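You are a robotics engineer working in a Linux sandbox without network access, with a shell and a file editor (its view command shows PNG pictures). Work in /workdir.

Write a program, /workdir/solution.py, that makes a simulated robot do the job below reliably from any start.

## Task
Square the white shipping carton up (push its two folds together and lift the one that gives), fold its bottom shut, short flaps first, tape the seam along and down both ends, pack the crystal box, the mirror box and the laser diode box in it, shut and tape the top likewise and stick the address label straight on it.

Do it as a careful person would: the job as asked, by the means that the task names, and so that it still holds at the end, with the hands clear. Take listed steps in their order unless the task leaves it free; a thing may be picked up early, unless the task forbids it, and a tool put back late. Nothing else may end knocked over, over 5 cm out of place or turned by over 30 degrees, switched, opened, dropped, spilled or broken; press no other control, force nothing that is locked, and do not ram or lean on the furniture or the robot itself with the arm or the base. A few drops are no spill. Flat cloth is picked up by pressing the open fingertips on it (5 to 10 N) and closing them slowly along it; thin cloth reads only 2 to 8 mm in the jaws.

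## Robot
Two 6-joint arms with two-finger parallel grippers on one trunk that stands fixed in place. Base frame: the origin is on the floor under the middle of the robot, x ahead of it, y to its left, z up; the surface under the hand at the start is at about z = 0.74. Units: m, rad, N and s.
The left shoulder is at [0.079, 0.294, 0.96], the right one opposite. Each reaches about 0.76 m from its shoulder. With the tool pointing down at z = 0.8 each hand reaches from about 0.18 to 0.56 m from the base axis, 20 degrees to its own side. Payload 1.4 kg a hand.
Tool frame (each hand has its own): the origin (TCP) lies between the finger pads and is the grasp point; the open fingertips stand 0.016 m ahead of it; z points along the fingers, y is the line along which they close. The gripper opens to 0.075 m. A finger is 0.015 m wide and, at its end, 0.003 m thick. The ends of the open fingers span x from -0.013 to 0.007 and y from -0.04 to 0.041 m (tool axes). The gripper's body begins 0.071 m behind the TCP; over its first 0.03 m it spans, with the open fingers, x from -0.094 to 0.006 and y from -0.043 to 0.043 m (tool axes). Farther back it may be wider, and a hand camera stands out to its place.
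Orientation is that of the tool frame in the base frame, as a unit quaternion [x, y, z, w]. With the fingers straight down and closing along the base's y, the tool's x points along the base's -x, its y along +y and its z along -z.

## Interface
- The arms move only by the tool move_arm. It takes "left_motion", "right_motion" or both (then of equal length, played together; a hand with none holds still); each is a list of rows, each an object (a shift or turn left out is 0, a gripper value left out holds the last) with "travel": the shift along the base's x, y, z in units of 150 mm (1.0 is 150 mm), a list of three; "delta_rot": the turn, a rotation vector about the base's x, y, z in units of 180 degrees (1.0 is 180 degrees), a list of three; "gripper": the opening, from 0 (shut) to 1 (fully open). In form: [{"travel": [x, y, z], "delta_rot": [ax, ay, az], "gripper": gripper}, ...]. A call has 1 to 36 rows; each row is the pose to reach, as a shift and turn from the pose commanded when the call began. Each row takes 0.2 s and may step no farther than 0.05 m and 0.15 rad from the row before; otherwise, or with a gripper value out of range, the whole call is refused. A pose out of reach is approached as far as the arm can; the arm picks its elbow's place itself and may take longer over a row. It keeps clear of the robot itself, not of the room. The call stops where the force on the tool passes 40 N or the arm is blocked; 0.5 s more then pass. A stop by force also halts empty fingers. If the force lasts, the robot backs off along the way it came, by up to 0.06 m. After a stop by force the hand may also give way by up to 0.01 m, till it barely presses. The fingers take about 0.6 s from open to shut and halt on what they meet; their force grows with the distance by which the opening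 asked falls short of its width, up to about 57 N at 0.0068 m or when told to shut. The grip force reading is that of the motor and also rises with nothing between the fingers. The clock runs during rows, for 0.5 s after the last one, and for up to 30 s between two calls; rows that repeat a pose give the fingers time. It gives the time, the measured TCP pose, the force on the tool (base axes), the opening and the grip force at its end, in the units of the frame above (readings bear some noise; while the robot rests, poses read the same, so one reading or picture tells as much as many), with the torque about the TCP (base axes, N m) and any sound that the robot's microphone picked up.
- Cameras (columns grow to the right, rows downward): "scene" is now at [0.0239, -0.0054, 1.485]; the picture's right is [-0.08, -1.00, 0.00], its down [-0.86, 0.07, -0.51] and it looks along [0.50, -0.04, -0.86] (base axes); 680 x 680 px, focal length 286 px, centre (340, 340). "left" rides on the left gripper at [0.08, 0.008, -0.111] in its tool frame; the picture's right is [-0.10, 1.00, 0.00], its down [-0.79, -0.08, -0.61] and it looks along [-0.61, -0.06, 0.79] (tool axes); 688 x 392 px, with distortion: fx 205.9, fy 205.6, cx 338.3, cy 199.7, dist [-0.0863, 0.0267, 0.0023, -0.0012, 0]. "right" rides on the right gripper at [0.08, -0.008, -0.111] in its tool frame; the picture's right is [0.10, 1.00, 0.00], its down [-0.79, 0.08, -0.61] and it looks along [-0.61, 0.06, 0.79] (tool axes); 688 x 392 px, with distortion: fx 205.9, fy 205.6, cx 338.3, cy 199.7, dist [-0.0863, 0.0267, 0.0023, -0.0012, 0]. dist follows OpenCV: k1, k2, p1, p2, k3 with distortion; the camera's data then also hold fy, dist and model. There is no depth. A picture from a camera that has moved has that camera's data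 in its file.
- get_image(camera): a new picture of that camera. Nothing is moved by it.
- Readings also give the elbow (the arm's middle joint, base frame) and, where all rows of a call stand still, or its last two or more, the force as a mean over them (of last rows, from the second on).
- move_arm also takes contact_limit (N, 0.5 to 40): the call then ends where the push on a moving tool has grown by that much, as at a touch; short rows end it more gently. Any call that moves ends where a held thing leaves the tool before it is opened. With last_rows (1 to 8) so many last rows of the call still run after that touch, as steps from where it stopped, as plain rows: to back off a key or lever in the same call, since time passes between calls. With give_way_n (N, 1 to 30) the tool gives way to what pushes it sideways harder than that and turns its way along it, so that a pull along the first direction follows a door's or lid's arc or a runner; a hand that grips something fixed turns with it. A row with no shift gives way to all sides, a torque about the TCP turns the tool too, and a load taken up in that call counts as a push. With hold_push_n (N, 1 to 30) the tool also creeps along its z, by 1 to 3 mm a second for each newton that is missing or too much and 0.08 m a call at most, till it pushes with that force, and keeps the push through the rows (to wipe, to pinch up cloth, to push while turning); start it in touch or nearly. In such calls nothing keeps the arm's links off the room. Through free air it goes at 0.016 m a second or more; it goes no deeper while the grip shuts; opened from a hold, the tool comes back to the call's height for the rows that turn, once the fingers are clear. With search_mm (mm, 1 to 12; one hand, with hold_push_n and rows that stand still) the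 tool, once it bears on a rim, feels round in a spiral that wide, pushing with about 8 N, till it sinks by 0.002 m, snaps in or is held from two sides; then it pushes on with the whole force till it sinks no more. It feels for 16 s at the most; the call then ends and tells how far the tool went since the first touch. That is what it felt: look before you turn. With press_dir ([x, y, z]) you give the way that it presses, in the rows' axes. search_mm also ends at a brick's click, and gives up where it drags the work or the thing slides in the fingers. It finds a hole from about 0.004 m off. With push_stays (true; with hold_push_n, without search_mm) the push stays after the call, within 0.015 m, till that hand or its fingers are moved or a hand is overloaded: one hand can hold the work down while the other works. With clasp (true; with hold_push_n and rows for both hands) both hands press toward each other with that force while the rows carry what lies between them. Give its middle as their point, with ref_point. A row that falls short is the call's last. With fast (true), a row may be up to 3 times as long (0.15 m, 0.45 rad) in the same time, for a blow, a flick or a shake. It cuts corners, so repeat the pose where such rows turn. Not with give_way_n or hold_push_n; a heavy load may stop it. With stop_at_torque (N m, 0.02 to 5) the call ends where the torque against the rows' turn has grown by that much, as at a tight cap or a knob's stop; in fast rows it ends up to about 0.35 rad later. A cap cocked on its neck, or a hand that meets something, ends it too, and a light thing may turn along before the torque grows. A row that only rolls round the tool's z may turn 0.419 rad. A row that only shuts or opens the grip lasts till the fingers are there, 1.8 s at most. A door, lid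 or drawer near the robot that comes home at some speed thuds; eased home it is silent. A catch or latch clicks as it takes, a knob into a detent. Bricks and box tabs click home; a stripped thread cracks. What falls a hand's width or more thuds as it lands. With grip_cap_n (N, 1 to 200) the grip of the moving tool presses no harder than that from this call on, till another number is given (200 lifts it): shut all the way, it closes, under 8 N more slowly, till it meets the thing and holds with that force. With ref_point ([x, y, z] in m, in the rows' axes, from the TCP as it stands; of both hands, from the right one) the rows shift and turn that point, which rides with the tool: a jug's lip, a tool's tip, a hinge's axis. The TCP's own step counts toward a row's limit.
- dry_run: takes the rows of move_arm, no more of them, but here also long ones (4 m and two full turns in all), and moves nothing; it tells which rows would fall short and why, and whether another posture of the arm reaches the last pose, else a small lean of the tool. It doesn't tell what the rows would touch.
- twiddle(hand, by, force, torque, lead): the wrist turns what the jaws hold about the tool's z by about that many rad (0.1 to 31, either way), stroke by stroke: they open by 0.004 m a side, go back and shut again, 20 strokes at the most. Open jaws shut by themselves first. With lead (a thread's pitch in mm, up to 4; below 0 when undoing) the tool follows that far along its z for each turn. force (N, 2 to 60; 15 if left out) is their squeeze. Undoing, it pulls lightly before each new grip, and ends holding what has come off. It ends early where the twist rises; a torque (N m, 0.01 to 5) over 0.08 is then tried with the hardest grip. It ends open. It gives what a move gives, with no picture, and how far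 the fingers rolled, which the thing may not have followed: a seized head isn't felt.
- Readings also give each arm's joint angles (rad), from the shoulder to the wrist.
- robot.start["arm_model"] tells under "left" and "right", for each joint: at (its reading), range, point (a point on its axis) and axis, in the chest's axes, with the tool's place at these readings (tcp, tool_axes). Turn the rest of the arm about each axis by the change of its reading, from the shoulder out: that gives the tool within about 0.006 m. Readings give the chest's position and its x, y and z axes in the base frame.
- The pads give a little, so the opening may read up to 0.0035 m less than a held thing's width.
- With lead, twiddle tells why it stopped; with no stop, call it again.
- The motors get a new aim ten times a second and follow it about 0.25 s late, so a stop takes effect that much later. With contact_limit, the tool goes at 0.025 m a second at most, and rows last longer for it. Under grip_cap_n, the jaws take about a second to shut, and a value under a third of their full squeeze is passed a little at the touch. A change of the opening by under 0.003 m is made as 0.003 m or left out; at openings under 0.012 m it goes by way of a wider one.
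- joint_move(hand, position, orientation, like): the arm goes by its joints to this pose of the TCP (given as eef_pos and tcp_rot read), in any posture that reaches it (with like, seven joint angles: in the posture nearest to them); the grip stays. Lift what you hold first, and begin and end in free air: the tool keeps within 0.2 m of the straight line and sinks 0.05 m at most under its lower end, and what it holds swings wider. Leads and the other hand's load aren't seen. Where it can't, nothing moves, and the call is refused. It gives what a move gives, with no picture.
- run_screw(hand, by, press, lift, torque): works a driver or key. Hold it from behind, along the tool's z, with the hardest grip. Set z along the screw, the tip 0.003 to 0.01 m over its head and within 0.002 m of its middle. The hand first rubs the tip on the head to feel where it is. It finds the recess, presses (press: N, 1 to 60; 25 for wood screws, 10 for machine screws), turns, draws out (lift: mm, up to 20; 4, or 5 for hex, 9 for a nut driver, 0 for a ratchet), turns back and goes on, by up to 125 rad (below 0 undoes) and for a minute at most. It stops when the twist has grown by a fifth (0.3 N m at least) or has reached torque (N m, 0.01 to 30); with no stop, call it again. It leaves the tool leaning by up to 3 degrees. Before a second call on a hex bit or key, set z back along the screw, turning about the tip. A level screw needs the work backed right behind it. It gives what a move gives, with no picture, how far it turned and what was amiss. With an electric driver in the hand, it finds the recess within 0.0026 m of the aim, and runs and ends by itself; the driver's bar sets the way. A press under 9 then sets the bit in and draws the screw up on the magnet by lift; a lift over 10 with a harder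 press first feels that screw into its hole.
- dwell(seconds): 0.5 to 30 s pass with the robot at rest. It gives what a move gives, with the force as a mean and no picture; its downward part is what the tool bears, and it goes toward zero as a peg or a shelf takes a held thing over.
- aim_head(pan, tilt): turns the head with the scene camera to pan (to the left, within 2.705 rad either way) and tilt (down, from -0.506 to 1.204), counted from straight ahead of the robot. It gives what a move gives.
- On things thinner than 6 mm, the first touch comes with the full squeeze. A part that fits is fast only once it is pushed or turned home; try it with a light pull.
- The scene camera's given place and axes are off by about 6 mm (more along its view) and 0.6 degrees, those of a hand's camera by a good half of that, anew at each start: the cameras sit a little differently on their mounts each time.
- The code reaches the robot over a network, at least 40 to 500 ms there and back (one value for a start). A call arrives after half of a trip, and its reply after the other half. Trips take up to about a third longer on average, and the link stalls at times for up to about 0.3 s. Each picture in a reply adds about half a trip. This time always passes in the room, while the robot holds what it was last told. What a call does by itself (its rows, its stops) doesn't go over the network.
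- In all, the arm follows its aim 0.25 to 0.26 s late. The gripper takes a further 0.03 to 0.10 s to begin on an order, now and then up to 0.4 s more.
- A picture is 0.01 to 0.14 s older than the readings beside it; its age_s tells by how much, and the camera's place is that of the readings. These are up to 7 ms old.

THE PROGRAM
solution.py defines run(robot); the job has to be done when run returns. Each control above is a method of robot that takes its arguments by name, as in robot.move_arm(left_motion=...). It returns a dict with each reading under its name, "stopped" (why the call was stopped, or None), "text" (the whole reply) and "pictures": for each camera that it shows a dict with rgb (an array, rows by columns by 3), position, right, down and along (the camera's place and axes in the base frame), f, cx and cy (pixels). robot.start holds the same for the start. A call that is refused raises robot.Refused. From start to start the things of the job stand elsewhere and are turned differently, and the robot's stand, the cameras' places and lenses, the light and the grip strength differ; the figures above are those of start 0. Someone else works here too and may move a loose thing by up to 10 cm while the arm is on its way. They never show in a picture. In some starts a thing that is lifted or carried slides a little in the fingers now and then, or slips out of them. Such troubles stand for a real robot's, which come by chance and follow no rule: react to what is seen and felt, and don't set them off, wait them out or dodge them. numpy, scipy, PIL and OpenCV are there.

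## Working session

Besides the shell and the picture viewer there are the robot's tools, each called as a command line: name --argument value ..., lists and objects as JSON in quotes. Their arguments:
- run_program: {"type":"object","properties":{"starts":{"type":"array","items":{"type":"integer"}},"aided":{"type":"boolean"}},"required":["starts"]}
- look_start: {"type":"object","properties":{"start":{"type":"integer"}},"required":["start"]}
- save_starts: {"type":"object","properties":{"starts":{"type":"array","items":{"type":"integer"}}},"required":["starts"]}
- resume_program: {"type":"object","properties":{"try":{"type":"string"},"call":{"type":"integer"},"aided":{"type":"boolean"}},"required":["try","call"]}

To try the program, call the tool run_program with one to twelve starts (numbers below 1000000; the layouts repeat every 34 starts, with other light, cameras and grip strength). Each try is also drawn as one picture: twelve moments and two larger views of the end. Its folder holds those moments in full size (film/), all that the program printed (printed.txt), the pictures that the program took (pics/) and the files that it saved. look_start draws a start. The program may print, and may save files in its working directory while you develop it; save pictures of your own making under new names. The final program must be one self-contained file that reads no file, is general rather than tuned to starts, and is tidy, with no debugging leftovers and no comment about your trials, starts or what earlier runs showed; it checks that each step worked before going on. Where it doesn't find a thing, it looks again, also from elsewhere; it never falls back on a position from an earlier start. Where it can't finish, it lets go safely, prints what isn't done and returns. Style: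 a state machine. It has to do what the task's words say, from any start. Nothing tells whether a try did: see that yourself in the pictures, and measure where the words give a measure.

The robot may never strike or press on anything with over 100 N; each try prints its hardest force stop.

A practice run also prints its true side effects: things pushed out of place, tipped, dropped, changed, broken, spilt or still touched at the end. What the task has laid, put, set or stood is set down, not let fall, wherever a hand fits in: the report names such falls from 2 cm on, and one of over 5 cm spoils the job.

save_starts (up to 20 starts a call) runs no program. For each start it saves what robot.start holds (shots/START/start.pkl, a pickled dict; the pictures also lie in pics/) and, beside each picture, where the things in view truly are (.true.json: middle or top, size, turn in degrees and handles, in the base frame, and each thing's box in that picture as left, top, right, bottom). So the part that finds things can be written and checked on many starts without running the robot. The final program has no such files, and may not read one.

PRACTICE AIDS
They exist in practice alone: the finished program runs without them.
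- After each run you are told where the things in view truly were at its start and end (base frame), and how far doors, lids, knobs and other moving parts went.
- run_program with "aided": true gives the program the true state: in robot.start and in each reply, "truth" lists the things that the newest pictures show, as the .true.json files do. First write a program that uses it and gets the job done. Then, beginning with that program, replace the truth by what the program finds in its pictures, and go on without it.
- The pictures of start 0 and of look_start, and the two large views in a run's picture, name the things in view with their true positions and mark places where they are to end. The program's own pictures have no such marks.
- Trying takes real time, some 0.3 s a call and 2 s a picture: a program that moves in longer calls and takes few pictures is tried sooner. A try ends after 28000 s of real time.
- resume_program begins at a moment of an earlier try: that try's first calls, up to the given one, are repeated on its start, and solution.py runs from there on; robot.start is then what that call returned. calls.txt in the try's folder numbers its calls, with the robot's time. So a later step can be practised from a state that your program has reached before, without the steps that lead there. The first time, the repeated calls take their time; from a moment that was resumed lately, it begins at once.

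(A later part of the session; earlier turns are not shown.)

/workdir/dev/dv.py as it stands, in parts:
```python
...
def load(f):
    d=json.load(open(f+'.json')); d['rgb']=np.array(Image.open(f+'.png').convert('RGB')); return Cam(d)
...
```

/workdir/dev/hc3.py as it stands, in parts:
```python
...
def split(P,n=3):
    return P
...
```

resume_program --try "174_start237" --call 530

```text
start 237: the program ran to its end; ended at 1198 s after 83 calls; force stops 1, the hardest at 40 N; side effects: none; picture: runs/176_start237/film.png
truly, at the start (base frame, m): crystal box middle [0.469, -0.038, 0.757], turned -64.0 degrees; white shipping carton inside top [0.355, -0.165, 0.818], turned -160.0 degrees; mirror box middle [0.407, 0.016, 0.757], turned 141.0 degrees; laser diode box middle [0.551, 0.163, 0.755], turned 34.0 degrees; address label middle [0.615, -0.052, 0.815], turned -114.0 degrees; white shipping carton left wall middle [0.404, -0.195, 0.748], turned to 2.0 degrees (shut 90.0, open 0.0); white shipping carton front bottom flap middle [0.34, -0.123, 0.742], turned to 0.0 degrees (shut 90.0, open 0.0); white shipping carton left bottom flap middle [0.374, -0.115, 0.748], turned to 0.0 degrees (shut 90.0, open 0.0); white shipping carton back wall middle [0.23, -0.258, 0.751], turned to 178.0 degrees (shut 90.0, open 0.0); white shipping carton left top flap middle [0.433, -0.274, 0.748], turned to 0.0 degrees (shut 90.0, open 0.0); white shipping carton front top flap middle [0.401, -0.29, 0.742], turned to 0.0 degrees (shut 90.0, open 0.0); white shipping carton back bottom flap middle [0.199, -0.175, 0.751], turned to 0.0 degrees (shut 90.0, open 0.0); white shipping carton back top flap middle [0.261, -0.342, 0.751], turned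 to 0.0 degrees (shut 90.0, open 0.0); white shipping carton right bottom flap middle [0.168, -0.191, 0.744], turned to -0.0 degrees (shut 90.0, open 0.0); red tape gun middle [0.175, -0.482, 0.769], turned -16.0 degrees; label feeder middle [0.639, -0.063, 0.777], turned -114.0 degrees
truly, at the end (base frame, m): white shipping carton middle [0.308, -0.071, 0.792], turned 91.0 degrees; crystal box middle [0.428, -0.031, 0.765], turned -174.0 degrees; mirror box middle [0.381, -0.132, 0.765], turned 91.0 degrees; laser diode box middle [0.366, -0.061, 0.761], turned 1.0 degrees; address label middle [0.615, -0.052, 0.815], turned -114.0 degrees; red tape gun middle [0.228, -0.548, 0.769], turned -130.0 degrees; white shipping carton right top flap middle [0.383, 0.043, 0.877], turned to -1.5 degrees (shut 90.0, open 0.0); white shipping carton right wall middle [0.384, 0.042, 0.792], turned to 89.8 degrees (shut 90.0, open 0.0); white shipping carton left top flap middle [0.386, -0.182, 0.877], turned to 0.1 degrees (shut 90.0, open 0.0); leaflet middle [0.54, -0.514, 0.873], turned -135.0 degrees; white shipping carton front top flap middle [0.307, -0.071, 0.881], turned to -0.6 degrees (shut 90.0, open 0.0); white shipping carton left wall middle [0.386, -0.182, 0.792], turned to 89.8 degrees (shut 90.0, open 0.0); white shipping carton right bottom flap middle [0.384, 0.004, 0.746], turned to 89.9 degrees (shut 90.0, open 0.0); white shipping carton back top flap middle [0.46, -0.069, 0.881], turned to 1.7 degrees (shut 90.0, open 0.0)
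truly, parts that move: white shipping carton left wall turns from 90 (shut) to 0 (open) degrees: 2 at the start, 2 to 135 on the way, 89.8 at the end; white shipping carton front bottom flap turns from 90 (shut) to 0 (open) degrees: 0 at the start, -5.5 to 90.3 on the way, 90.2 at the end; white shipping carton left bottom flap turns from 90 (shut) to 0 (open) degrees: 0 at the start, -0.1 to 99.3 on the way, 89.9 at the end; white shipping carton back wall turns from 90 (shut) to 0 (open) degrees: 178 at the start, 45 to 178 on the way, 90.2 at the end; white shipping carton left top flap turns from 90 (shut) to 0 (open) degrees: 0 at the start, 0 to 0.1 on the way, 0.1 at the end; white shipping carton front top flap turns from 90 (shut) to 0 (open) degrees: 0 at the start, -9.5 to 4.8 on the way, -0.6 at the end; white shipping carton back bottom flap turns from 90 (shut) to 0 (open) degrees: 0 at the start, -21.6 to 90.3 on the way, 90.2 at the end; white shipping carton back top flap turns from 90 (shut) to 0 (open) degrees: 0 at the start, -20.9 to 10.7 on the way, 1.7 at the end
```

```bash
cd /workdir; cat runs/176_start237/printed.txt; grep "ease\|==\|!!" runs/176_start237/log.txt | cut -c1-100; grep -n "take:" runs/176_start237/log.txt | head -4 | cut -c1-150; sed -n 345,368p runs/174_start238/calls.txt | tr '\n' ';'; python3 - <<'E'
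import pickle
M=pickle.load(open('/workdir/runs/175_start238/memo.pkl','rb')); print([(m['state'],m['call']) for m in M][-4:])
E
grep -n "stop\|left the" runs/174_start238/calls.txt | head -3; wc -l runs/174_start238/calls.txt
```

```text
== pack top call 530 t 1039 | 
    ease -1.0075047546726346
== check_packing top call 562 t 1099 | 
== pack top call 567 t 1108 | 
    ease 1.0
== check_packing top call 585 t 1144 | 
== pack top call 590 t 1152 | 
    ease 1.0
== check_packing top call 608 t 1189 | 
== fold_short_flaps top call 613 t 1197 | 
6:  535 [1045] take:920<take_box:1158 l e[-6,3,2] a2 F[1,-1,-1] g75 m-8   | 
7:  536 [1046] take:921<take_box:1158 l e[6,2,15] a2 F[0,-1,-4] g75 m1   | 
9:  538 [1049] take:926<take_box:1158 l e[-1,1,3] a0 F[0,0,-1] g70 m11   | 
10:  539 [1053] take:929<take_box:1158 l e[0,0,3] a0 F[0,0,-1] g41 m11   | 
345 638.6 s get_image;346 643.2 s move_arm;347 644.4 s move_arm;348 644.6 s get_image;349 647.0 s move_arm;350 648.2 s move_arm;351 649.7 s move_arm;352 652.0 s move_arm;353 654.4 s move_arm;354 655.5 s move_arm;355 655.6 s get_image;356 656.0 s get_image;357 660.6 s move_arm;358 660.7 s get_image;359 664.9 s move_arm;360 665.0 s get_image;361 668.8 s move_arm;362 670.0 s move_arm;363 670.2 s get_image;364 672.6 s move_arm;365 674.0 s move_arm;366 675.3 s move_arm;367 677.6 s move_arm;368 680.0 s move_arm;[('check_standing', 151), ('fold_short_flaps', 152), ('fold_long_flaps', 174), ('tape', 224)]
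389 runs/174_start238/calls.txt
```

resume_program --try "174_start237" --call 546

```text
start 237: the program ran to its end; ended at 1226 s after 83 calls; force stops 0; side effects: none; picture: runs/177_start237/film.png
truly, at the start (base frame, m): crystal box middle [0.469, -0.038, 0.757], turned -64.0 degrees; white shipping carton inside top [0.355, -0.165, 0.818], turned -160.0 degrees; mirror box middle [0.407, 0.016, 0.757], turned 141.0 degrees; laser diode box middle [0.551, 0.163, 0.755], turned 34.0 degrees; address label middle [0.615, -0.052, 0.815], turned -114.0 degrees; white shipping carton left wall middle [0.404, -0.195, 0.748], turned to 2.0 degrees (shut 90.0, open 0.0); white shipping carton front bottom flap middle [0.34, -0.123, 0.742], turned to 0.0 degrees (shut 90.0, open 0.0); white shipping carton left bottom flap middle [0.374, -0.115, 0.748], turned to 0.0 degrees (shut 90.0, open 0.0); white shipping carton back wall middle [0.23, -0.258, 0.751], turned to 178.0 degrees (shut 90.0, open 0.0); white shipping carton left top flap middle [0.433, -0.274, 0.748], turned to 0.0 degrees (shut 90.0, open 0.0); white shipping carton front top flap middle [0.401, -0.29, 0.742], turned to 0.0 degrees (shut 90.0, open 0.0); white shipping carton back bottom flap middle [0.199, -0.175, 0.751], turned to 0.0 degrees (shut 90.0, open 0.0); white shipping carton back top flap middle [0.261, -0.342, 0.751], turned to 0.0 degrees (shut 90.0, open 0.0); white shipping carton right bottom flap middle [0.168, -0.191, 0.744], turned to -0.0 degrees (shut 90.0, open 0.0); red tape gun middle [0.175, -0.482, 0.769], turned -16.0 degrees; label feeder middle [0.639, -0.063, 0.777], turned -114.0 degrees
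truly, at the end (base frame, m): white shipping carton middle [0.308, -0.07, 0.792], turned 91.0 degrees; crystal box middle [0.419, -0.034, 0.765], turned -172.0 degrees; white shipping carton inside top [0.385, -0.069, 0.748], turned 91.0 degrees; mirror box middle [0.383, -0.133, 0.765], turned 91.0 degrees; laser diode box middle [0.368, -0.058, 0.761], turned 2.0 degrees; address label middle [0.615, -0.052, 0.815], turned -114.0 degrees; red tape gun middle [0.228, -0.548, 0.769], turned -130.0 degrees; white shipping carton right top flap middle [0.384, 0.043, 0.877], turned to -1.5 degrees (shut 90.0, open 0.0); white shipping carton right wall middle [0.384, 0.043, 0.792], turned to 89.8 degrees (shut 90.0, open 0.0); white shipping carton left top flap middle [0.386, -0.181, 0.877], turned to 0.1 degrees (shut 90.0, open 0.0); leaflet middle [0.54, -0.514, 0.873], turned -135.0 degrees; white shipping carton front top flap middle [0.307, -0.07, 0.881], turned to -0.6 degrees (shut 90.0, open 0.0); white shipping carton left wall middle [0.386, -0.181, 0.792], turned to 89.8 degrees (shut 90.0, open 0.0); white shipping carton right bottom flap middle [0.384, 0.004, 0.746], turned to 89.9 degrees (shut 90.0, open 0.0); white shipping carton back top flap middle [0.46, -0.069, 0.881], turned to 1.7 degrees (shut 90.0, open 0.0)
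truly, parts that move: white shipping carton left wall turns from 90 (shut) to 0 (open) degrees: 2 at the start, 2 to 89.8 on the way, 89.8 at the end; white shipping carton front bottom flap turns from 90 (shut) to 0 (open) degrees: 0 at the start, 0 to 90.2 on the way, 90.2 at the end; white shipping carton left bottom flap turns from 90 (shut) to 0 (open) degrees: 0 at the start, 0 to 89.9 on the way, 89.9 at the end; white shipping carton back wall turns from 90 (shut) to 0 (open) degrees: 178 at the start, 90.2 to 178 on the way, 90.2 at the end; white shipping carton left top flap turns from 90 (shut) to 0 (open) degrees: 0 at the start, 0 to 0.1 on the way, 0.1 at the end; white shipping carton front top flap turns from 90 (shut) to 0 (open) degrees: 0 at the start, -0.6 to 0 on the way, -0.6 at the end; white shipping carton back bottom flap turns from 90 (shut) to 0 (open) degrees: 0 at the start, 0 to 90.2 on the way, 90.2 at the end; white shipping carton back top flap turns from 90 (shut) to 0 (open) degrees: 0 at the start, 0 to 1.7 on the way, 1.7 at the end
```

```bash
cd /workdir; cat runs/177_start237/printed.txt; grep "ease\|==\|!!\|find_box\|stroke" runs/177_start237/log.txt | cut -c1-130 | head -20; sed -n 222,262p runs/174_start238/calls.txt | tr '\n' ';'
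```

```text
== pack top call 530 t 1066 | 
  ? find_box crystal box (0.666,0.196,149.7) 
    ease -6.129000167069731
  ? find_box crystal box (0.665,0.196,149.7) 
  ? find_box crystal box (0.605,0.240,152.0) 
  ? find_box crystal box (0.605,0.240,152.3) 
== check_packing top call 562 t 1127 | 
== pack top call 567 t 1135 | 
  ? find_box mirror box (0.464,0.100,82.4) 
    ease 1.0
  ? find_box mirror box (0.465,0.102,88.2) 
== check_packing top call 585 t 1172 | 
== pack top call 590 t 1180 | 
  ? find_box laser diode box (0.550,0.163,122.5) 
    ease 1.0
  ? find_box laser diode box (0.550,0.163,122.1) 
== check_packing top call 608 t 1217 | 
== fold_short_flaps top call 613 t 1225 | 
222 419.3 s move_arm;223 421.0 s move_arm;224 421.1 s get_image;225 422.9 s move_arm;226 429.7 s move_arm;227 430.6 s move_arm;228 432.0 s move_arm;229 434.1 s move_arm;230 437.0 s move_arm;231 437.8 s move_arm;232 439.3 s move_arm;233 441.5 s move_arm;234 445.0 s move_arm;235 445.1 s get_image;236 445.6 s get_image;237 450.2 s move_arm;238 450.3 s get_image;239 454.5 s move_arm;240 454.6 s get_image;241 458.3 s move_arm;242 459.6 s move_arm;243 459.8 s get_image;244 462.2 s move_arm;245 463.4 s move_arm;246 464.9 s move_arm;247 467.2 s move_arm;248 469.6 s move_arm;249 470.7 s move_arm;250 470.9 s get_image;251 471.2 s get_image;252 475.8 s move_arm;253 476.0 s get_image;254 480.1 s move_arm;255 480.3 s get_image;256 484.9 s move_arm;257 486.1 s move_arm;258 486.2 s get_image;259 488.7 s move_arm;260 489.9 s move_arm;261 491.2 s move_arm;262 493.4 s move_arm;
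```

```bash
cd /workdir; python3 dev/build.py resume=175_start238:tape as=check_tape stop=turn_carton,bottom
```

```text
resume 175_start238 call 224
```

resume_program --try "174_start238" --call 234 --aided true

```text
start 238: the program ran to its end; ended at 639 s after 98 calls; force stops 0; side effects: none; picture: runs/178_start238/film.png
truly, at the start (base frame, m): white shipping carton middle [0.437, -0.125, 0.742], turned -103.0 degrees; crystal box middle [0.468, 0.185, 0.757], turned 37.0 degrees; white shipping carton inside top [0.394, -0.115, 0.818], turned -103.0 degrees; mirror box middle [0.447, 0.085, 0.757], turned 26.0 degrees; laser diode box middle [0.326, 0.143, 0.755], turned 22.0 degrees; address label middle [0.585, 0.142, 0.815], turned -89.0 degrees; white shipping carton front bottom flap middle [0.35, -0.105, 0.742], turned to 0.0 degrees (shut 90.0, open 0.0); white shipping carton left bottom flap middle [0.362, -0.071, 0.748], turned to 0.0 degrees (shut 90.0, open 0.0); white shipping carton back bottom flap middle [0.316, -0.251, 0.751], turned to 0.0 degrees (shut 90.0, open 0.0); white shipping carton left wall middle [0.445, -0.091, 0.748], turned to 2.0 degrees (shut 90.0, open 0.0); label feeder middle [0.611, 0.143, 0.777], turned -89.0 degrees; white shipping carton back wall middle [0.403, -0.271, 0.751], turned to 178.0 degrees (shut 90.0, open 0.0); white shipping carton left top flap middle [0.528, -0.11, 0.748], turned to 0.0 degrees (shut 90.0, open 0.0); white shipping carton front top flap middle [0.524, -0.145, 0.742], turned to 0.0 degrees (shut 90.0, open 0.0); white shipping carton back top flap middle [0.49, -0.291, 0.751], turned to 0.0 degrees (shut 90.0, open 0.0)
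truly, at the end (base frame, m): white shipping carton middle [0.331, -0.057, 0.866], turned -89.0 degrees; crystal box middle [0.468, 0.185, 0.757], turned 37.0 degrees; white shipping carton inside top [0.408, -0.056, 0.911], turned -89.0 degrees; mirror box middle [0.392, 0.293, 0.757], turned -25.0 degrees; laser diode box middle [0.35, 0.153, 0.755], turned 89.0 degrees; address label middle [0.585, 0.142, 0.815], turned -89.0 degrees; red tape gun middle [0.377, -0.56, 0.769], turned -110.0 degrees; white shipping carton left wall middle [0.406, 0.056, 0.866], turned to 89.9 degrees (shut 90.0, open 0.0); white shipping carton left bottom flap middle [0.407, 0.018, 0.913], turned to 90.0 degrees (shut 90.0, open 0.0); white shipping carton left top flap middle [0.406, 0.056, 0.782], turned to 1.1 degrees (shut 90.0, open 0.0); white shipping carton front bottom flap middle [0.37, -0.056, 0.917], turned to 90.3 degrees (shut 90.0, open 0.0); white shipping carton right wall middle [0.41, -0.167, 0.866], turned to 89.9 degrees (shut 90.0, open 0.0); white shipping carton right bottom flap middle [0.409, -0.129, 0.913], turned to 90.0 degrees (shut 90.0, open 0.0); white shipping carton back bottom flap middle [0.447, -0.055, 0.917], turned to 90.3 degrees (shut 90.0, open 0.0); white shipping carton right top flap middle [0.41, -0.168, 0.782], turned to -0.8 degrees (shut 90.0, open 0.0); white shipping carton front top flap middle [0.331, -0.057, 0.778], turned to 0.0 degrees (shut 90.0, open 0.0)
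truly, parts that move: white shipping carton front bottom flap turns from 90 (shut) to 0 (open) degrees: 0 at the start, -9.4 to 90.3 on the way, 90.3 at the end; white shipping carton left bottom flap turns from 90 (shut) to 0 (open) degrees: 0 at the start, 0 to 97.6 on the way, 90 at the end; white shipping carton back bottom flap turns from 90 (shut) to 0 (open) degrees: 0 at the start, -21.6 to 90.3 on the way, 90.3 at the end; white shipping carton left wall turns from 90 (shut) to 0 (open) degrees: 2 at the start, 2 to 135 on the way, 89.9 at the end; white shipping carton back wall turns from 90 (shut) to 0 (open) degrees: 178 at the start, 45 to 178 on the way, 90.1 at the end; white shipping carton left top flap turns from 90 (shut) to 0 (open) degrees: 0 at the start, 0 to 2.5 on the way, 1.1 at the end; white shipping carton front top flap turns from 90 (shut) to 0 (open) degrees: 0 at the start, 0 to 4.8 on the way, 0 at the end; white shipping carton back top flap turns from 90 (shut) to 0 (open) degrees: 0 at the start, -1 to 2 on the way, 0.6 at the end
tape: the tape gun had to be dragged within reach
```

```bash
cd /workdir; grep -v "ODD\|STOP" runs/178_start238/log.txt | sed 's/|.*//' | cut -c1-130 | head -48; python3 - <<'E'
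import cv2,glob,numpy as np
a=sorted(glob.glob('/workdir/runs/178_start238/pics/*scene.png'))[:7]; print([p[-14:] for p in a])
cv2.imwrite('/tmp/t.png',np.hstack([cv2.imread(p)[170:470,330:640] for p in a[1:]]))
E
```

```text
== check_tape bottom call 224 t 445 
  ? find_carton 0.175 loose False ('(0.412,-0.055,0.7)', 90.0) T(0.411,-0.056,1.0)
  227 [450] check_tape:1723 r e[-3,-1,1] a1 F[1,0,-1] g75 m24   
  229 [455] home:901<check_tape:1725 r e[-1,0,0] a0 F[0,0,0] g75 m9   
    taped 0.0 0.0
== tape bottom call 229 t 455 
  ? find_gun ('(0.529,-0.580,109.6)', False) T(0.411,-0.056,1.0)
  232 [459] stroke:941<topple_gun:1266 r e[-4,0,2] a1 F[1,0,-1] g0 m32   
  233 [461] stroke:942<topple_gun:1266 r e[-1,-2,4] a1 F[1,0,-2] g0 m46   
  234 [464] stroke:943<topple_gun:1266 r e[-3,-1,3] a1 F[1,0,-1] g0 m31   
  235 [466] stroke:944<topple_gun:1266 r e[-3,0,-4] a1 F[0,0,1] g0 m12   
  236 [468] home:901<stroke:945 r e[0,-1,1] a1 F[0,0,-1] g0 m9   
  ? find_gun ('(0.646,-0.556,96.6)', True) T(0.411,-0.056,1.0)
  ? find_gun ('(0.646,-0.556,96.6)', True) T(0.411,-0.056,1.0)
  239 [473] stroke:941<drag_gun:1239 r e[-4,1,3] a0 F[1,0,-1] g0 m15   
  240 [475] stroke:942<drag_gun:1239 r e[-4,0,13] a0 F[2,0,-9] g0 m28   
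  241 [481] stroke:943<drag_gun:1239 r e[-9,0,2] a2 F[-1,-1,-8] g0 m53   
  242 [483] stroke:944<drag_gun:1239 r e[-2,0,-3] a0 F[0,0,1] g0 m49   
  243 [485] home:901<stroke:945 r e[-2,0,-2] a1 F[0,0,2] g0 m9   
!! tape Failed('the tape gun had to be dragged within reach')
  244 [486] home:901<recover:1910 r e[-2,0,-2] a1 F[0,0,2] g0 m9   
  245 [487] home:901<recover:1910 l e[-6,9,-16] a5 F[2,-2,16] g0 m14   
== check_tape bottom call 245 t 487 
  ? find_carton 0.175 loose False ('(0.412,-0.055,0.7)', 90.0) T(0.411,-0.056,1.0)
  248 [492] check_tape:1723 r e[-3,-2,1] a1 F[0,0,-1] g74 m24   
  250 [497] home:901<check_tape:1725 r e[-1,0,-1] a0 F[0,0,1] g74 m9   
    taped 0.0 0.0
== tape bottom call 250 t 497 
  ? find_gun ('(0.523,-0.535,124.0)', True) T(0.411,-0.056,1.0)
  ? find_gun ('(0.523,-0.535,124.0)', True) T(0.411,-0.056,1.0)
  253 [501] take:920<take_gun:1298 r e[-2,-1,6] a2 F[1,0,-2] g74 m-3   
  254 [502] take:921<take_gun:1298 r e[-2,-1,8] a1 F[1,0,-2] g74 m15   
  ? refine (0.532,-0.545,123.1) T(0.411,-0.056,1.0)
  256 [505] take:926<take_gun:1298 r e[0,0,5] a1 F[0,0,-1] g52 m18   
  257 [506] take:929<take_gun:1298 r e[-1,-1,4] a1 F[0,0,-1] g22 m18   
  258 [508] lay_gun:1306<park_gun:1320 r e[-5,4,-5] a1 F[-1,1,4] g22 m12 H[95,-21,-24] gf57   
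  259 [514] lay_gun:1309<park_gun:1320 r e[-4,-3,-3] a1 F[0,-1,5] g22 m21 H[90,-15,-26] gf57   
  260 [516] lay_gun:1312<park_gun:1320 r e[-6,2,3] a2 F[1,0,-2] g22 m21 H[88,-14,-28] gf57   
  261 [518] let_go:953<lay_gun:1313 r e[-7,3,3] a2 F[1,0,-2] g44 m21   
  262 [520] let_go:954<lay_gun:1313 r e[-3,1,-2] a1 F[0,0,1] g44 m22   
  263 [524] home:901<lay_gun:1314 r e[0,0,0] a1 F[0,0,0] g44 m9   
  ? find_gun ('(0.390,-0.465,249.2)', True) T(0.411,-0.056,1.0)
  ? find_carton 0.175 loose False ('(0.412,-0.055,0.6)', 90.0) T(0.411,-0.056,1.0)
  266 [529] shut_flaps:1641<tape:1696 l e[-1,2,-2] a1 F[0,0,0] g0 m43 r e[-2,-3,4] a0 F[0,1,-1] g0 m4   
  267 [530] shut_flaps:1642<tape:1696 l e[0,1,1] a0 F[0,0,0] g0 m49 r e[-3,-1,-8] a1 F[0,0,2] g0 m18   
  268 [535] bend:1534<shut_flaps:1643 l e[-3,6,0] a3 F[0,-1,-8] g0 m47 r e[-2,-6,2] a2 F[1,2,-8] g0 m40   
  269 [536] shut_flaps:1645<tape:1696 l e[-2,3,1] a2 F[1,-1,-8] g0 m52 LAG51   
  270 [538] shut_flaps:1646<tape:1696 l e[-2,7,-2] a3 F[0,-1,-10] g40 m43 LAG55   
['/277_scene.png', '/278_scene.png', '/282_scene.png', '/283_scene.png', '/289_scene.png', '/290_scene.png', '/298_scene.png']
```

View /tmp/t.png

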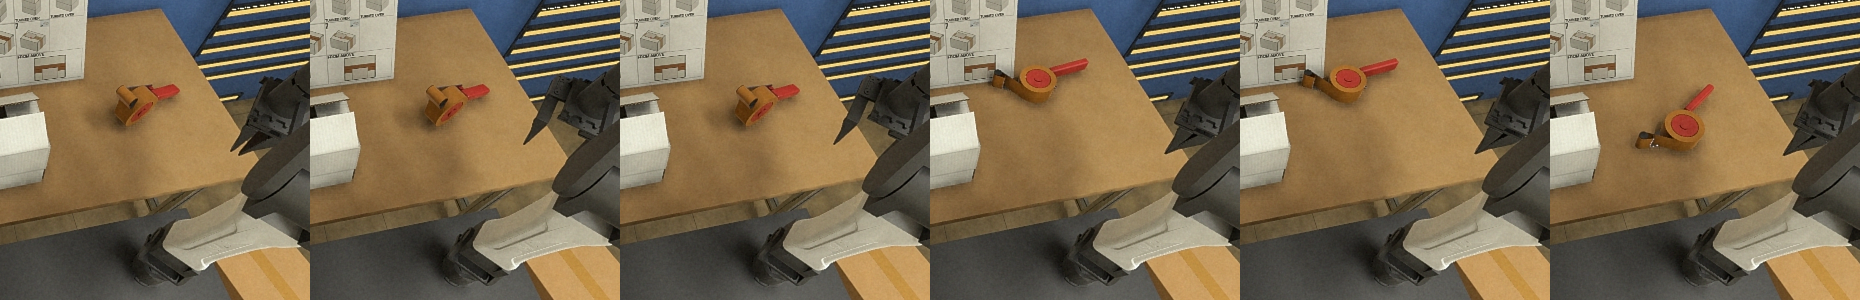

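```bash
cd /workdir; for f in $(grep -l "topple_gun" runs/*/log.txt); do echo "$f"; grep -B12 -m1 "topple_gun" $f | grep "==\|find_gun" | cut -c1-90 | tail -3; done
```

```text
runs/131_start57/log.txt
== exp top call 871 t 1790 | C[0.519, -0.148, 0.792] y-98 t90 w89 bat=90 let=90 rit=90 frt
  ? find_gun ('(0.428,-0.486,102.4)', False) T(0.595,-0.159,-8.0)
runs/132_start57/log.txt
  ? find_gun None T(0.598,-0.126,-10.0)
  905 [1860] search:853<find_gun:1092 r e[-4,3,1] a1 F[0,0,-1] g44 m11   | C[0.523, -0.113
  ? find_gun ('(0.453,-0.273,58.1)', False) T(0.598,-0.126,-10.0)
runs/136_start67/log.txt
== return_gun top call 808 t 1552 | C[0.509, -0.148, 0.792] y-96 t90 w90 bat=90 let=90 rit
  ? find_gun ('(0.334,-0.653,117.0)', False) T(0.585,-0.156,-6.0)
runs/158_start203/log.txt
  ? find_gun None T(0.579,-0.156,-6.0)
  792 [1376] search:875<find_gun:1132 r e[-3,3,1] a0 F[0,0,0] g44 m10   | C[0.503, -0.148,
  ? find_gun ('(0.192,-0.436,294.8)', False) T(0.579,-0.156,-6.0)
runs/178_start238/log.txt
== check_tape bottom call 224 t 445 | 
== tape bottom call 229 t 455 | C[0.335, -0.057, 0.866] y-89 t90 w90 bab=52 leb=87 rib=87 
  ? find_gun ('(0.529,-0.580,109.6)', False) T(0.411,-0.056,1.0)
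```

```bash
cd /workdir; python3 - <<'E'
import pickle
for r in ('158_start203','136_start67','132_start57'):
    M=pickle.load(open(f'/workdir/runs/{r}/memo.pkl','rb')); print(r,[(m['state'],m['call']) for m in M][-8:], sorted(M[-1]['job']), sorted(M[-1]['arms']), sorted(M[-1]['eyes']))
E
grep -n "==\|topple\|!!" runs/158_start203/log.txt | cut -c1-80 | tail -22
```

```text
158_start203 [('turn_carton', 721), ('tape', 722), ('check_tape', 768), ('return_gun', 773), ('return_gun', 790), ('return_gun', 805), ('stick_label', 809), ('check_label', 841)] ['boxes', 'carton', 'end', 'gun', 'gun_home', 'gun_place', 'held', 'label', 'opening', 'spot', 'strips', 'table_end', 'way_back'] ['aim', 'carrying', 'error', 'goal', 'grip', 'heard', 'lead'] ['mount', 'white', 'wood']
136_start67 [('check_tape', 763), ('return_gun', 768), ('return_gun', 790), ('return_gun', 808), ('return_gun', 823), ('return_gun', 874), ('return_gun', 888), ('return_gun', 902)] ['boxes', 'carton', 'end', 'gun', 'gun_home', 'gun_place', 'held', 'label', 'opening', 'spot', 'strips', 'way_back'] ['aim', 'carrying', 'error', 'goal', 'grip', 'heard', 'lead'] ['mount', 'white', 'wood']
132_start57 [('exp', 871), ('exp', 903), ('exp', 918), ('exp', 939), ('exp', 951), ('exp', 966), ('exp', 978), ('exp', 996)] ['boxes', 'carton', 'drops', 'end', 'gun', 'gun_home', 'gun_place', 'held', 'label', 'opening', 'spot', 'strips', 'way_back'] ['aim', 'carrying', 'error', 'goal', 'grip', 'heard', 'lead'] ['mount', 'white', 'wood']
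582:== check_packing top call 520 t 877 | C[0.308, -0.071, 0.792] y90 t90 w90
586:== pack top call 525 t 885 | C[0.308, -0.071, 0.792] y90 t90 w90
605:== check_packing top call 542 t 917 | C[0.308, -0.071, 0.792] y90 t90 w90
609:== pack top call 547 t 924 | C[0.308, -0.071, 0.792] y90 t90 w90
628:== check_packing top call 564 t 955 | C[0.308, -0.07, 0.792] y90 t90 w90
632:== fold_short_flaps top call 569 t 963 | C[0.308, -0.07, 0.792] y90 t90 w90
664:== fold_long_flaps top call 600 t 1023 | C[0.347, -0.139, 0.792] y89 t90 w90
715:== tape top call 650 t 1116 | C[0.348, -0.137, 0.792] y88 t90 w90 bat=50 let
793:== check_tape top call 704 t 1215 | C[0.348, -0.135, 0.792] y88 t90 w90 bat=
798:== turn_carton top call 709 t 1224 | C[0.348, -0.135, 0.792] y88 t90 w90 bat
805:== turn_carton top call 715 t 1242 | C[0.44, -0.214, 0.792] y-164 t90 w90 ba
812:== turn_carton top call 721 t 1258 | C[0.503, -0.149, 0.792] y-95 t90 w90 ba
814:== tape top call 722 t 1258 | C[0.503, -0.149, 0.792] y-95 t90 w90 bat=90 le
884:== check_tape top call 768 t 1336 | C[0.503, -0.148, 0.792] y-96 t90 w90 bat
889:== return_gun top call 773 t 1344 | C[0.503, -0.148, 0.792] y-96 t90 w90 bat
907:== return_gun top call 790 t 1373 | C[0.503, -0.148, 0.792] y-96 t90 w90 bat
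912:  795 [1380] take:885<topple_gun:1180 r e[-1,2,0] a10 F[0,0,-1] g75 m-6   | 
913:  796 [1381] take:886<topple_gun:1180 r e[-1,3,2] a1 F[0,0,-2] g75 m5   | C[
915:!! return_gun Failed('the tape gun is no longer where it was')
924:== return_gun top call 805 t 1394 | C[0.503, -0.148, 0.792] y-96 t90 w90 bat
929:== stick_label top call 809 t 1399 | C[0.503, -0.148, 0.792] y-96 t90 w90 ba
954:== check_label top call 841 t 1503 | C[0.503, -0.148, 0.792] y-96 t90 w90 ba
```

```bash
cd /workdir; grep -n "def learn_shades" -A16 src/30_view.py | tail -8; grep -n "def sort_colours" -A3 src/30_view.py; python3 - <<'E'
import pickle,os
for r,c in (('158_start203',790),('136_start67',808),('131_start57',871)):
    m=[m for m in pickle.load(open(f'/workdir/runs/{r}/memo.pkl','rb')) if m['call']==c][0]
    e=m['eyes']; e['shades']=dict.fromkeys(e['mount'],(e.pop('white'),e.pop('wood'))); m['arms'].pop('heard'); m['state']='return_gun'; m['job']['boxes']={}
    print(e['shades']['scene'], m['job']['gun_home'], m['job']['gun_place'], m['arms']['error']['right'].shape, e['mount'].keys())
    os.makedirs(f'/workdir/runs/zz{r}',exist_ok=True); pickle.dump([m],open(f'/workdir/runs/zz{r}/memo.pkl','wb'))
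print(pickle.load(open('/workdir/runs/175_start238/memo.pkl','rb'))[-1]['eyes']['shades']['scene'])
E
python3 dev/build.py resume=zz158_start203:return_gun stop=stick_label,top
```

```text
80:    def sort_colours(self, white, wood):
81-        """Makes a map from 0 to 1 for each colour that matters, given how the card and the table look."""
82-        r, g, b = np.moveaxis((self.rgb + 4) / (white + 4), 2, 0)
83-        wr, wg, wb = (wood + 4) / (white + 4)
(array([214.1914 , 190.40234, 159.62695], dtype=float32), array([143.16016 ,  98.73242 ,  55.945312], dtype=float32)) ('F', np.float64(0.08255024570438539), np.float64(-0.5146234915531228), np.float64(-6.304093142426748)) ('F', np.float64(0.275), np.float64(-0.465), np.float64(-130.0)) (9,) dict_keys(['scene', 'left', 'right'])
(array([197.99219, 192.64844, 164.08301], dtype=float32), array([146.06885 , 111.9707  ,  65.609375], dtype=float32)) ('F', np.float64(0.07285380925871926), np.float64(-0.48088563078377444), np.float64(347.50017266725393)) ('F', np.float64(0.45599999999999996), np.float64(-0.425), np.float64(-150.0)) (9,) dict_keys(['scene', 'left', 'right'])
(array([232.51855, 217.5747 , 184.60352], dtype=float32), array([160.89062 , 117.50195 ,  67.583984], dtype=float32)) ('F', np.float64(0.3768710222265647), np.float64(-0.4702440980181387), np.float64(21.57823615810641)) ('F', np.float64(0.39999999999999997), np.float64(-0.46499999999999997), np.float64(-110.0)) (9,) dict_keys(['scene', 'left', 'right'])
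(array([193.65625, 188.2998 , 166.55078], dtype=float32), array([134.78125 , 102.56641 ,  62.509766], dtype=float32))
resume zz158_start203 call 790
```

resume_program --try "158_start203" --call 790 --aided true

```text
start 203: the program ran to its end; ended at 1698 s after 210 calls; force stops 0; side effects: none; picture: runs/179_start203/film.png
truly, at the start (base frame, m): white shipping carton middle [0.371, -0.207, 0.742], turned -160.0 degrees; crystal box middle [0.469, -0.038, 0.757], turned -64.0 degrees; white shipping carton inside top [0.355, -0.165, 0.818], turned -160.0 degrees; mirror box middle [0.407, 0.016, 0.757], turned 141.0 degrees; laser diode box middle [0.551, 0.163, 0.755], turned 34.0 degrees; address label middle [0.615, -0.052, 0.815], turned -114.0 degrees; white shipping carton back wall middle [0.23, -0.258, 0.751], turned to 178.0 degrees (shut 90.0, open 0.0); white shipping carton left wall middle [0.404, -0.195, 0.748], turned to 2.0 degrees (shut 90.0, open 0.0); white shipping carton back top flap middle [0.261, -0.342, 0.751], turned to 0.0 degrees (shut 90.0, open 0.0); white shipping carton front top flap middle [0.401, -0.29, 0.742], turned to 0.0 degrees (shut 90.0, open 0.0); white shipping carton back bottom flap middle [0.199, -0.175, 0.751], turned to 0.0 degrees (shut 90.0, open 0.0); white shipping carton left top flap middle [0.433, -0.274, 0.748], turned to 0.0 degrees (shut 90.0, open 0.0); white shipping carton front bottom flap middle [0.34, -0.123, 0.742], turned to 0.0 degrees (shut 90.0, open 0.0); white shipping carton left bottom flap middle [0.374, -0.115, 0.748], turned to 0.0 degrees (shut 90.0, open 0.0); red tape gun middle [0.175, -0.482, 0.769], turned -16.0 degrees; leaflet middle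 [0.54, -0.514, 0.873], turned -135.0 degrees
truly, at the end (base frame, m): white shipping carton middle [0.503, -0.148, 0.792], turned -96.0 degrees; crystal box middle [0.387, -0.168, 0.764], turned -3.0 degrees; white shipping carton inside top [0.427, -0.141, 0.748], turned -96.0 degrees; mirror box middle [0.436, -0.081, 0.765], turned -95.0 degrees; address label middle [0.615, -0.052, 0.815], turned -114.0 degrees; red tape gun middle [0.178, -0.515, 0.769], turned -8.0 degrees; leaflet middle [0.54, -0.514, 0.873], turned -135.0 degrees; white shipping carton right wall middle [0.416, -0.252, 0.792], turned to 90.0 degrees (shut 90.0, open 0.0); white shipping carton right top flap middle [0.42, -0.214, 0.839], turned to 90.0 degrees (shut 90.0, open 0.0); white shipping carton back top flap middle [0.388, -0.137, 0.843], turned to 90.3 degrees (shut 90.0, open 0.0); white shipping carton back wall middle [0.35, -0.133, 0.792], turned to 90.0 degrees (shut 90.0, open 0.0); white shipping carton left wall middle [0.437, -0.029, 0.792], turned to 90.0 degrees (shut 90.0, open 0.0); white shipping carton left top flap middle [0.433, -0.067, 0.839], turned to 90.0 degrees (shut 90.0, open 0.0)
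truly, parts that move: white shipping carton back wall turns from 90 (shut) to 0 (open) degrees: 178 at the start, 45 to 178 on the way, 90 at the end; white shipping carton left wall turns from 90 (shut) to 0 (open) degrees: 2 at the start, 2 to 135 on the way, 90 at the end; white shipping carton back top flap turns from 90 (shut) to 0 (open) degrees: 0 at the start, -21.7 to 90.3 on the way, 90.3 at the end; white shipping carton front top flap turns from 90 (shut) to 0 (open) degrees: 0 at the start, -9.7 to 90.3 on the way, 90.3 at the end; white shipping carton back bottom flap turns from 90 (shut) to 0 (open) degrees: 0 at the start, -21.5 to 90.3 on the way, 90 at the end; white shipping carton left top flap turns from 90 (shut) to 0 (open) degrees: 0 at the start, -0.1 to 98.7 on the way, 90 at the end; white shipping carton front bottom flap turns from 90 (shut) to 0 (open) degrees: 0 at the start, -2.5 to 90.3 on the way, 90 at the end; white shipping carton left bottom flap turns from 90 (shut) to 0 (open) degrees: 0 at the start, -0.6 to 99.5 on the way, 89.7 at the end
return_gun: the tape gun stays on its wrong side
return_gun: the tape gun stays on its wrong side
return_gun: the tape gun stays on its wrong side
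return_gun: the tape gun stays on its wrong side
```

```bash
cd /workdir; grep -v "ODD\|STOP" runs/179_start203/log.txt | sed 's/|.*//; s/T(0.*//' | grep -v "home:\|stroke:94[124]" | cut -c1-110 | head -90; python3 - <<'E'
import cv2,glob,numpy as np
a=sorted(glob.glob('/workdir/runs/179_start203/pics/*.png'),key=lambda p:int(p.split('/')[-1].split('_')[0])); print(len(a),[p.split('/')[-1][:-4] for p in a[:24]])
E
```

```text
== return_gun top call 790 t 1373 
  ? find_gun None 
  792 [1376] search:909<find_gun:1226 r e[-4,3,0] a0 F[0,0,0] g44 m10   
  ? find_gun ('(0.192,-0.435,294.8)', False) 
   dry []
  799 [1387] stroke:943<topple_gun:1266 r e[-1,2,1] a0 F[0,0,-1] g0 m21   
  ? find_gun None 
  803 [1393] search:909<find_gun:1226 r e[-4,1,1] a0 F[0,0,0] g0 m10   
  ? find_gun ('(0.192,-0.436,294.7)', False) 
   dry []
  810 [1404] stroke:943<topple_gun:1266 r e[-2,2,0] a1 F[0,0,-1] g0 m22   
  ? find_gun None 
  814 [1410] search:909<find_gun:1226 r e[-2,2,1] a0 F[0,0,-1] g0 m10   
  ? find_gun ('(0.194,-0.435,294.9)', False) 
   dry []
  821 [1420] stroke:943<topple_gun:1266 r e[-1,2,0] a0 F[0,0,-1] g0 m21   
  ? find_gun None 
  825 [1427] search:909<find_gun:1226 r e[-4,2,1] a0 F[0,0,0] g0 m10   
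  ? find_gun ('(0.192,-0.435,294.8)', False) 
   dry []
  832 [1437] stroke:943<topple_gun:1266 r e[-2,2,1] a1 F[0,0,-2] g0 m21   
!! return_gun Failed('the tape gun stays on its wrong side')
== return_gun top call 836 t 1443 
  ? find_gun None 
  838 [1446] search:909<find_gun:1226 r e[-1,2,3] a0 F[0,0,-2] g0 m10   
  ? find_gun ('(0.193,-0.435,294.8)', False) 
   dry []
  845 [1457] stroke:943<topple_gun:1266 r e[-2,1,1] a0 F[0,0,-1] g0 m21   
  ? find_gun None 
  849 [1464] search:909<find_gun:1226 r e[-2,3,1] a0 F[0,0,0] g0 m10   
  ? find_gun ('(0.193,-0.435,294.8)', False) 
   dry []
  856 [1474] stroke:943<topple_gun:1266 r e[-1,0,1] a0 F[0,0,-2] g0 m21   
  ? find_gun None 
  860 [1480] search:909<find_gun:1226 r e[-3,0,1] a0 F[0,0,-1] g0 m10   
  ? find_gun ('(0.193,-0.435,294.8)', False) 
   dry []
  867 [1491] stroke:943<topple_gun:1266 r e[-3,2,2] a1 F[1,-1,-3] g0 m21   
  ? find_gun None 
  871 [1498] search:909<find_gun:1226 r e[0,0,2] a0 F[0,0,-1] g0 m10   
  ? find_gun ('(0.194,-0.435,294.9)', False) 
   dry []
  878 [1509] stroke:943<topple_gun:1266 r e[-2,2,3] a1 F[1,-1,-3] g0 m21   
!! return_gun Failed('the tape gun stays on its wrong side')
== return_gun top call 882 t 1514 
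  ? find_gun None 
  884 [1517] search:909<find_gun:1226 r e[-1,0,2] a0 F[0,0,-1] g0 m10   
  ? find_gun ('(0.194,-0.434,295.0)', False) 
   dry []
  891 [1528] stroke:943<topple_gun:1266 r e[-3,1,1] a0 F[0,0,-1] g0 m21   
  ? find_gun None 
  895 [1534] search:909<find_gun:1226 r e[-2,2,1] a0 F[0,0,-1] g0 m10   
  ? find_gun ('(0.193,-0.435,294.8)', False) 
   dry []
  902 [1545] stroke:943<topple_gun:1266 r e[-2,2,1] a0 F[0,0,-1] g0 m21   
  ? find_gun None 
  906 [1551] search:909<find_gun:1226 r e[-2,2,1] a0 F[0,0,-1] g0 m10   
  ? find_gun ('(0.194,-0.435,294.9)', False) 
   dry []
  913 [1562] stroke:943<topple_gun:1266 r e[-2,2,2] a0 F[0,0,-2] g0 m21   
  ? find_gun None 
  917 [1569] search:909<find_gun:1226 r e[-4,2,1] a0 F[0,0,-1] g0 m10   
  ? find_gun ('(0.191,-0.436,294.5)', False) 
   dry []
  924 [1579] stroke:943<topple_gun:1266 r e[-2,1,1] a0 F[0,0,-2] g0 m21   
!! return_gun Failed('the tape gun stays on its wrong side')
== return_gun top call 928 t 1584 
  ? find_gun None 
  930 [1587] search:909<find_gun:1226 r e[-1,0,4] a0 F[0,0,-3] g0 m10   
  ? find_gun ('(0.193,-0.435,295.0)', False) 
   dry []
  937 [1598] stroke:943<topple_gun:1266 r e[-1,-1,2] a1 F[0,0,-2] g0 m21   
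  ? find_gun None 
  941 [1604] search:909<find_gun:1226 r e[-2,1,1] a1 F[0,0,-1] g0 m10   
  ? find_gun ('(0.194,-0.435,294.9)', False) 
   dry []
  948 [1615] stroke:943<topple_gun:1266 r e[-2,3,2] a1 F[1,-1,-3] g0 m21   
  ? find_gun None 
  952 [1622] search:909<find_gun:1226 r e[-2,0,3] a0 F[0,0,-2] g0 m10   
  ? find_gun ('(0.193,-0.435,294.9)', False) 
   dry []
  959 [1633] stroke:943<topple_gun:1266 r e[-2,2,3] a1 F[1,-1,-3] g0 m21   
  ? find_gun None 
  963 [1640] search:909<find_gun:1226 r e[-2,2,3] a0 F[0,0,-2] g0 m10   
  ? find_gun ('(0.193,-0.435,294.9)', False) 
   dry []
  970 [1650] stroke:943<topple_gun:1266 r e[-3,2,2] a1 F[1,0,-3] g0 m21   
!! return_gun Failed('the tape gun stays on its wrong side')
== return_gun top call 974 t 1655 
  ? find_gun None 
56 ['854_scene', '856_scene', '858_scene', '865_scene', '867_scene', '869_scene', '876_scene', '878_scene', '880_scene', '887_scene', '889_scene', '891_scene', '900_scene', '902_scene', '904_scene', '911_scene', '913_scene', '915_scene', '922_scene', '924_scene', '926_scene', '933_scene', '935_scene', '937_scene']
```

```bash
cd /workdir; grep -v "ODD\|STOP" runs/179_start203/log.txt | sed 's/|.*//; s/T(0.*//' | grep -v "home:\|stroke:94[124]" | cut -c1-110 | tail -22; grep -A10 "return_gun top call 790" runs/158_start203/log.txt | sed 's/|.*//' | cut -c1-120; python3 - <<'E'
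import cv2,glob,numpy as np
a=sorted(glob.glob('/workdir/runs/179_start203/pics/*.png'),key=lambda p:int(p.split('/')[-1].split('_')[0]))
print([p.split('/')[-1][:-4] for p in a[-10:]])
cv2.imwrite('/tmp/t.png',np.hstack([cv2.resize(cv2.imread(p)[270:490,370:620],None,fx=1.6,fy=1.6) for p in (a[0],a[1],a[-5],a[-3],a[-1])]))
E
```

```text
  ? find_gun None 
  963 [1640] search:909<find_gun:1226 r e[-2,2,3] a0 F[0,0,-2] g0 m10   
  ? find_gun ('(0.193,-0.435,294.9)', False) 
   dry []
  970 [1650] stroke:943<topple_gun:1266 r e[-3,2,2] a1 F[1,0,-3] g0 m21   
!! return_gun Failed('the tape gun stays on its wrong side')
== return_gun top call 974 t 1655 
  ? find_gun None 
  976 [1659] search:909<find_gun:1226 r e[-3,3,3] a0 F[0,0,-2] g0 m10   
  ? find_gun ('(0.192,-0.435,294.6)', False) 
   dry []
  983 [1669] stroke:943<topple_gun:1266 r e[-3,0,2] a0 F[1,0,-3] g0 m22   
  ? find_gun None 
  987 [1676] search:909<find_gun:1226 r e[-3,1,4] a1 F[0,0,-3] g0 m10   
  ? find_gun ('(0.192,-0.435,294.6)', False) 
   dry []
  994 [1687] stroke:943<topple_gun:1266 r e[-1,2,3] a0 F[1,-1,-4] g0 m22   
  ? find_gun None 
  998 [1694] search:909<find_gun:1226 r e[-4,1,2] a0 F[0,0,-1] g0 m10   
  ? find_gun ('(0.085,-0.519,351.6)', True) 
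== stick_label top call 1000 t 1698 
END C[0.503, -0.148, 0.792] y-96 t90 w90 bat=90 let=90 rit=90 frt=90 {'left': [0.5, 1.8, -1.1, -2.7, -0.0, 3.1
== return_gun top call 790 t 1373 
  ? find_gun None T(0.579,-0.156,-6.0)
  792 [1376] search:875<find_gun:1132 r e[-3,3,1] a0 F[0,0,0] g44 m10   
  ? find_gun ('(0.192,-0.436,294.8)', False) T(0.579,-0.156,-6.0)
  794 [1378] home:867<search:877 r e[-1,1,0] a0 F[0,0,0] g44 m10   
  795 [1380] take:885<topple_gun:1180 r e[-1,2,0] a10 F[0,0,-1] g75 m-6   
  796 [1381] take:886<topple_gun:1180 r e[-1,3,2] a1 F[0,0,-2] g75 m5   
  ? refine None T(0.579,-0.156,-6.0)
!! return_gun Failed('the tape gun is no longer where it was')
  798 [1382] ease_off:915<recover:1804 r e[0,1,0] a0 F[0,0,0] g75 m5   
  799 [1383] ease_off:918<recover:1804 r e[0,1,0] a0 F[0,0,0] g75 m5   
['1027_scene', '1029_scene', '1038_scene', '1040_scene', '1042_scene', '1049_scene', '1051_scene', '1053_scene', '1060_scene', '1062_scene']
```

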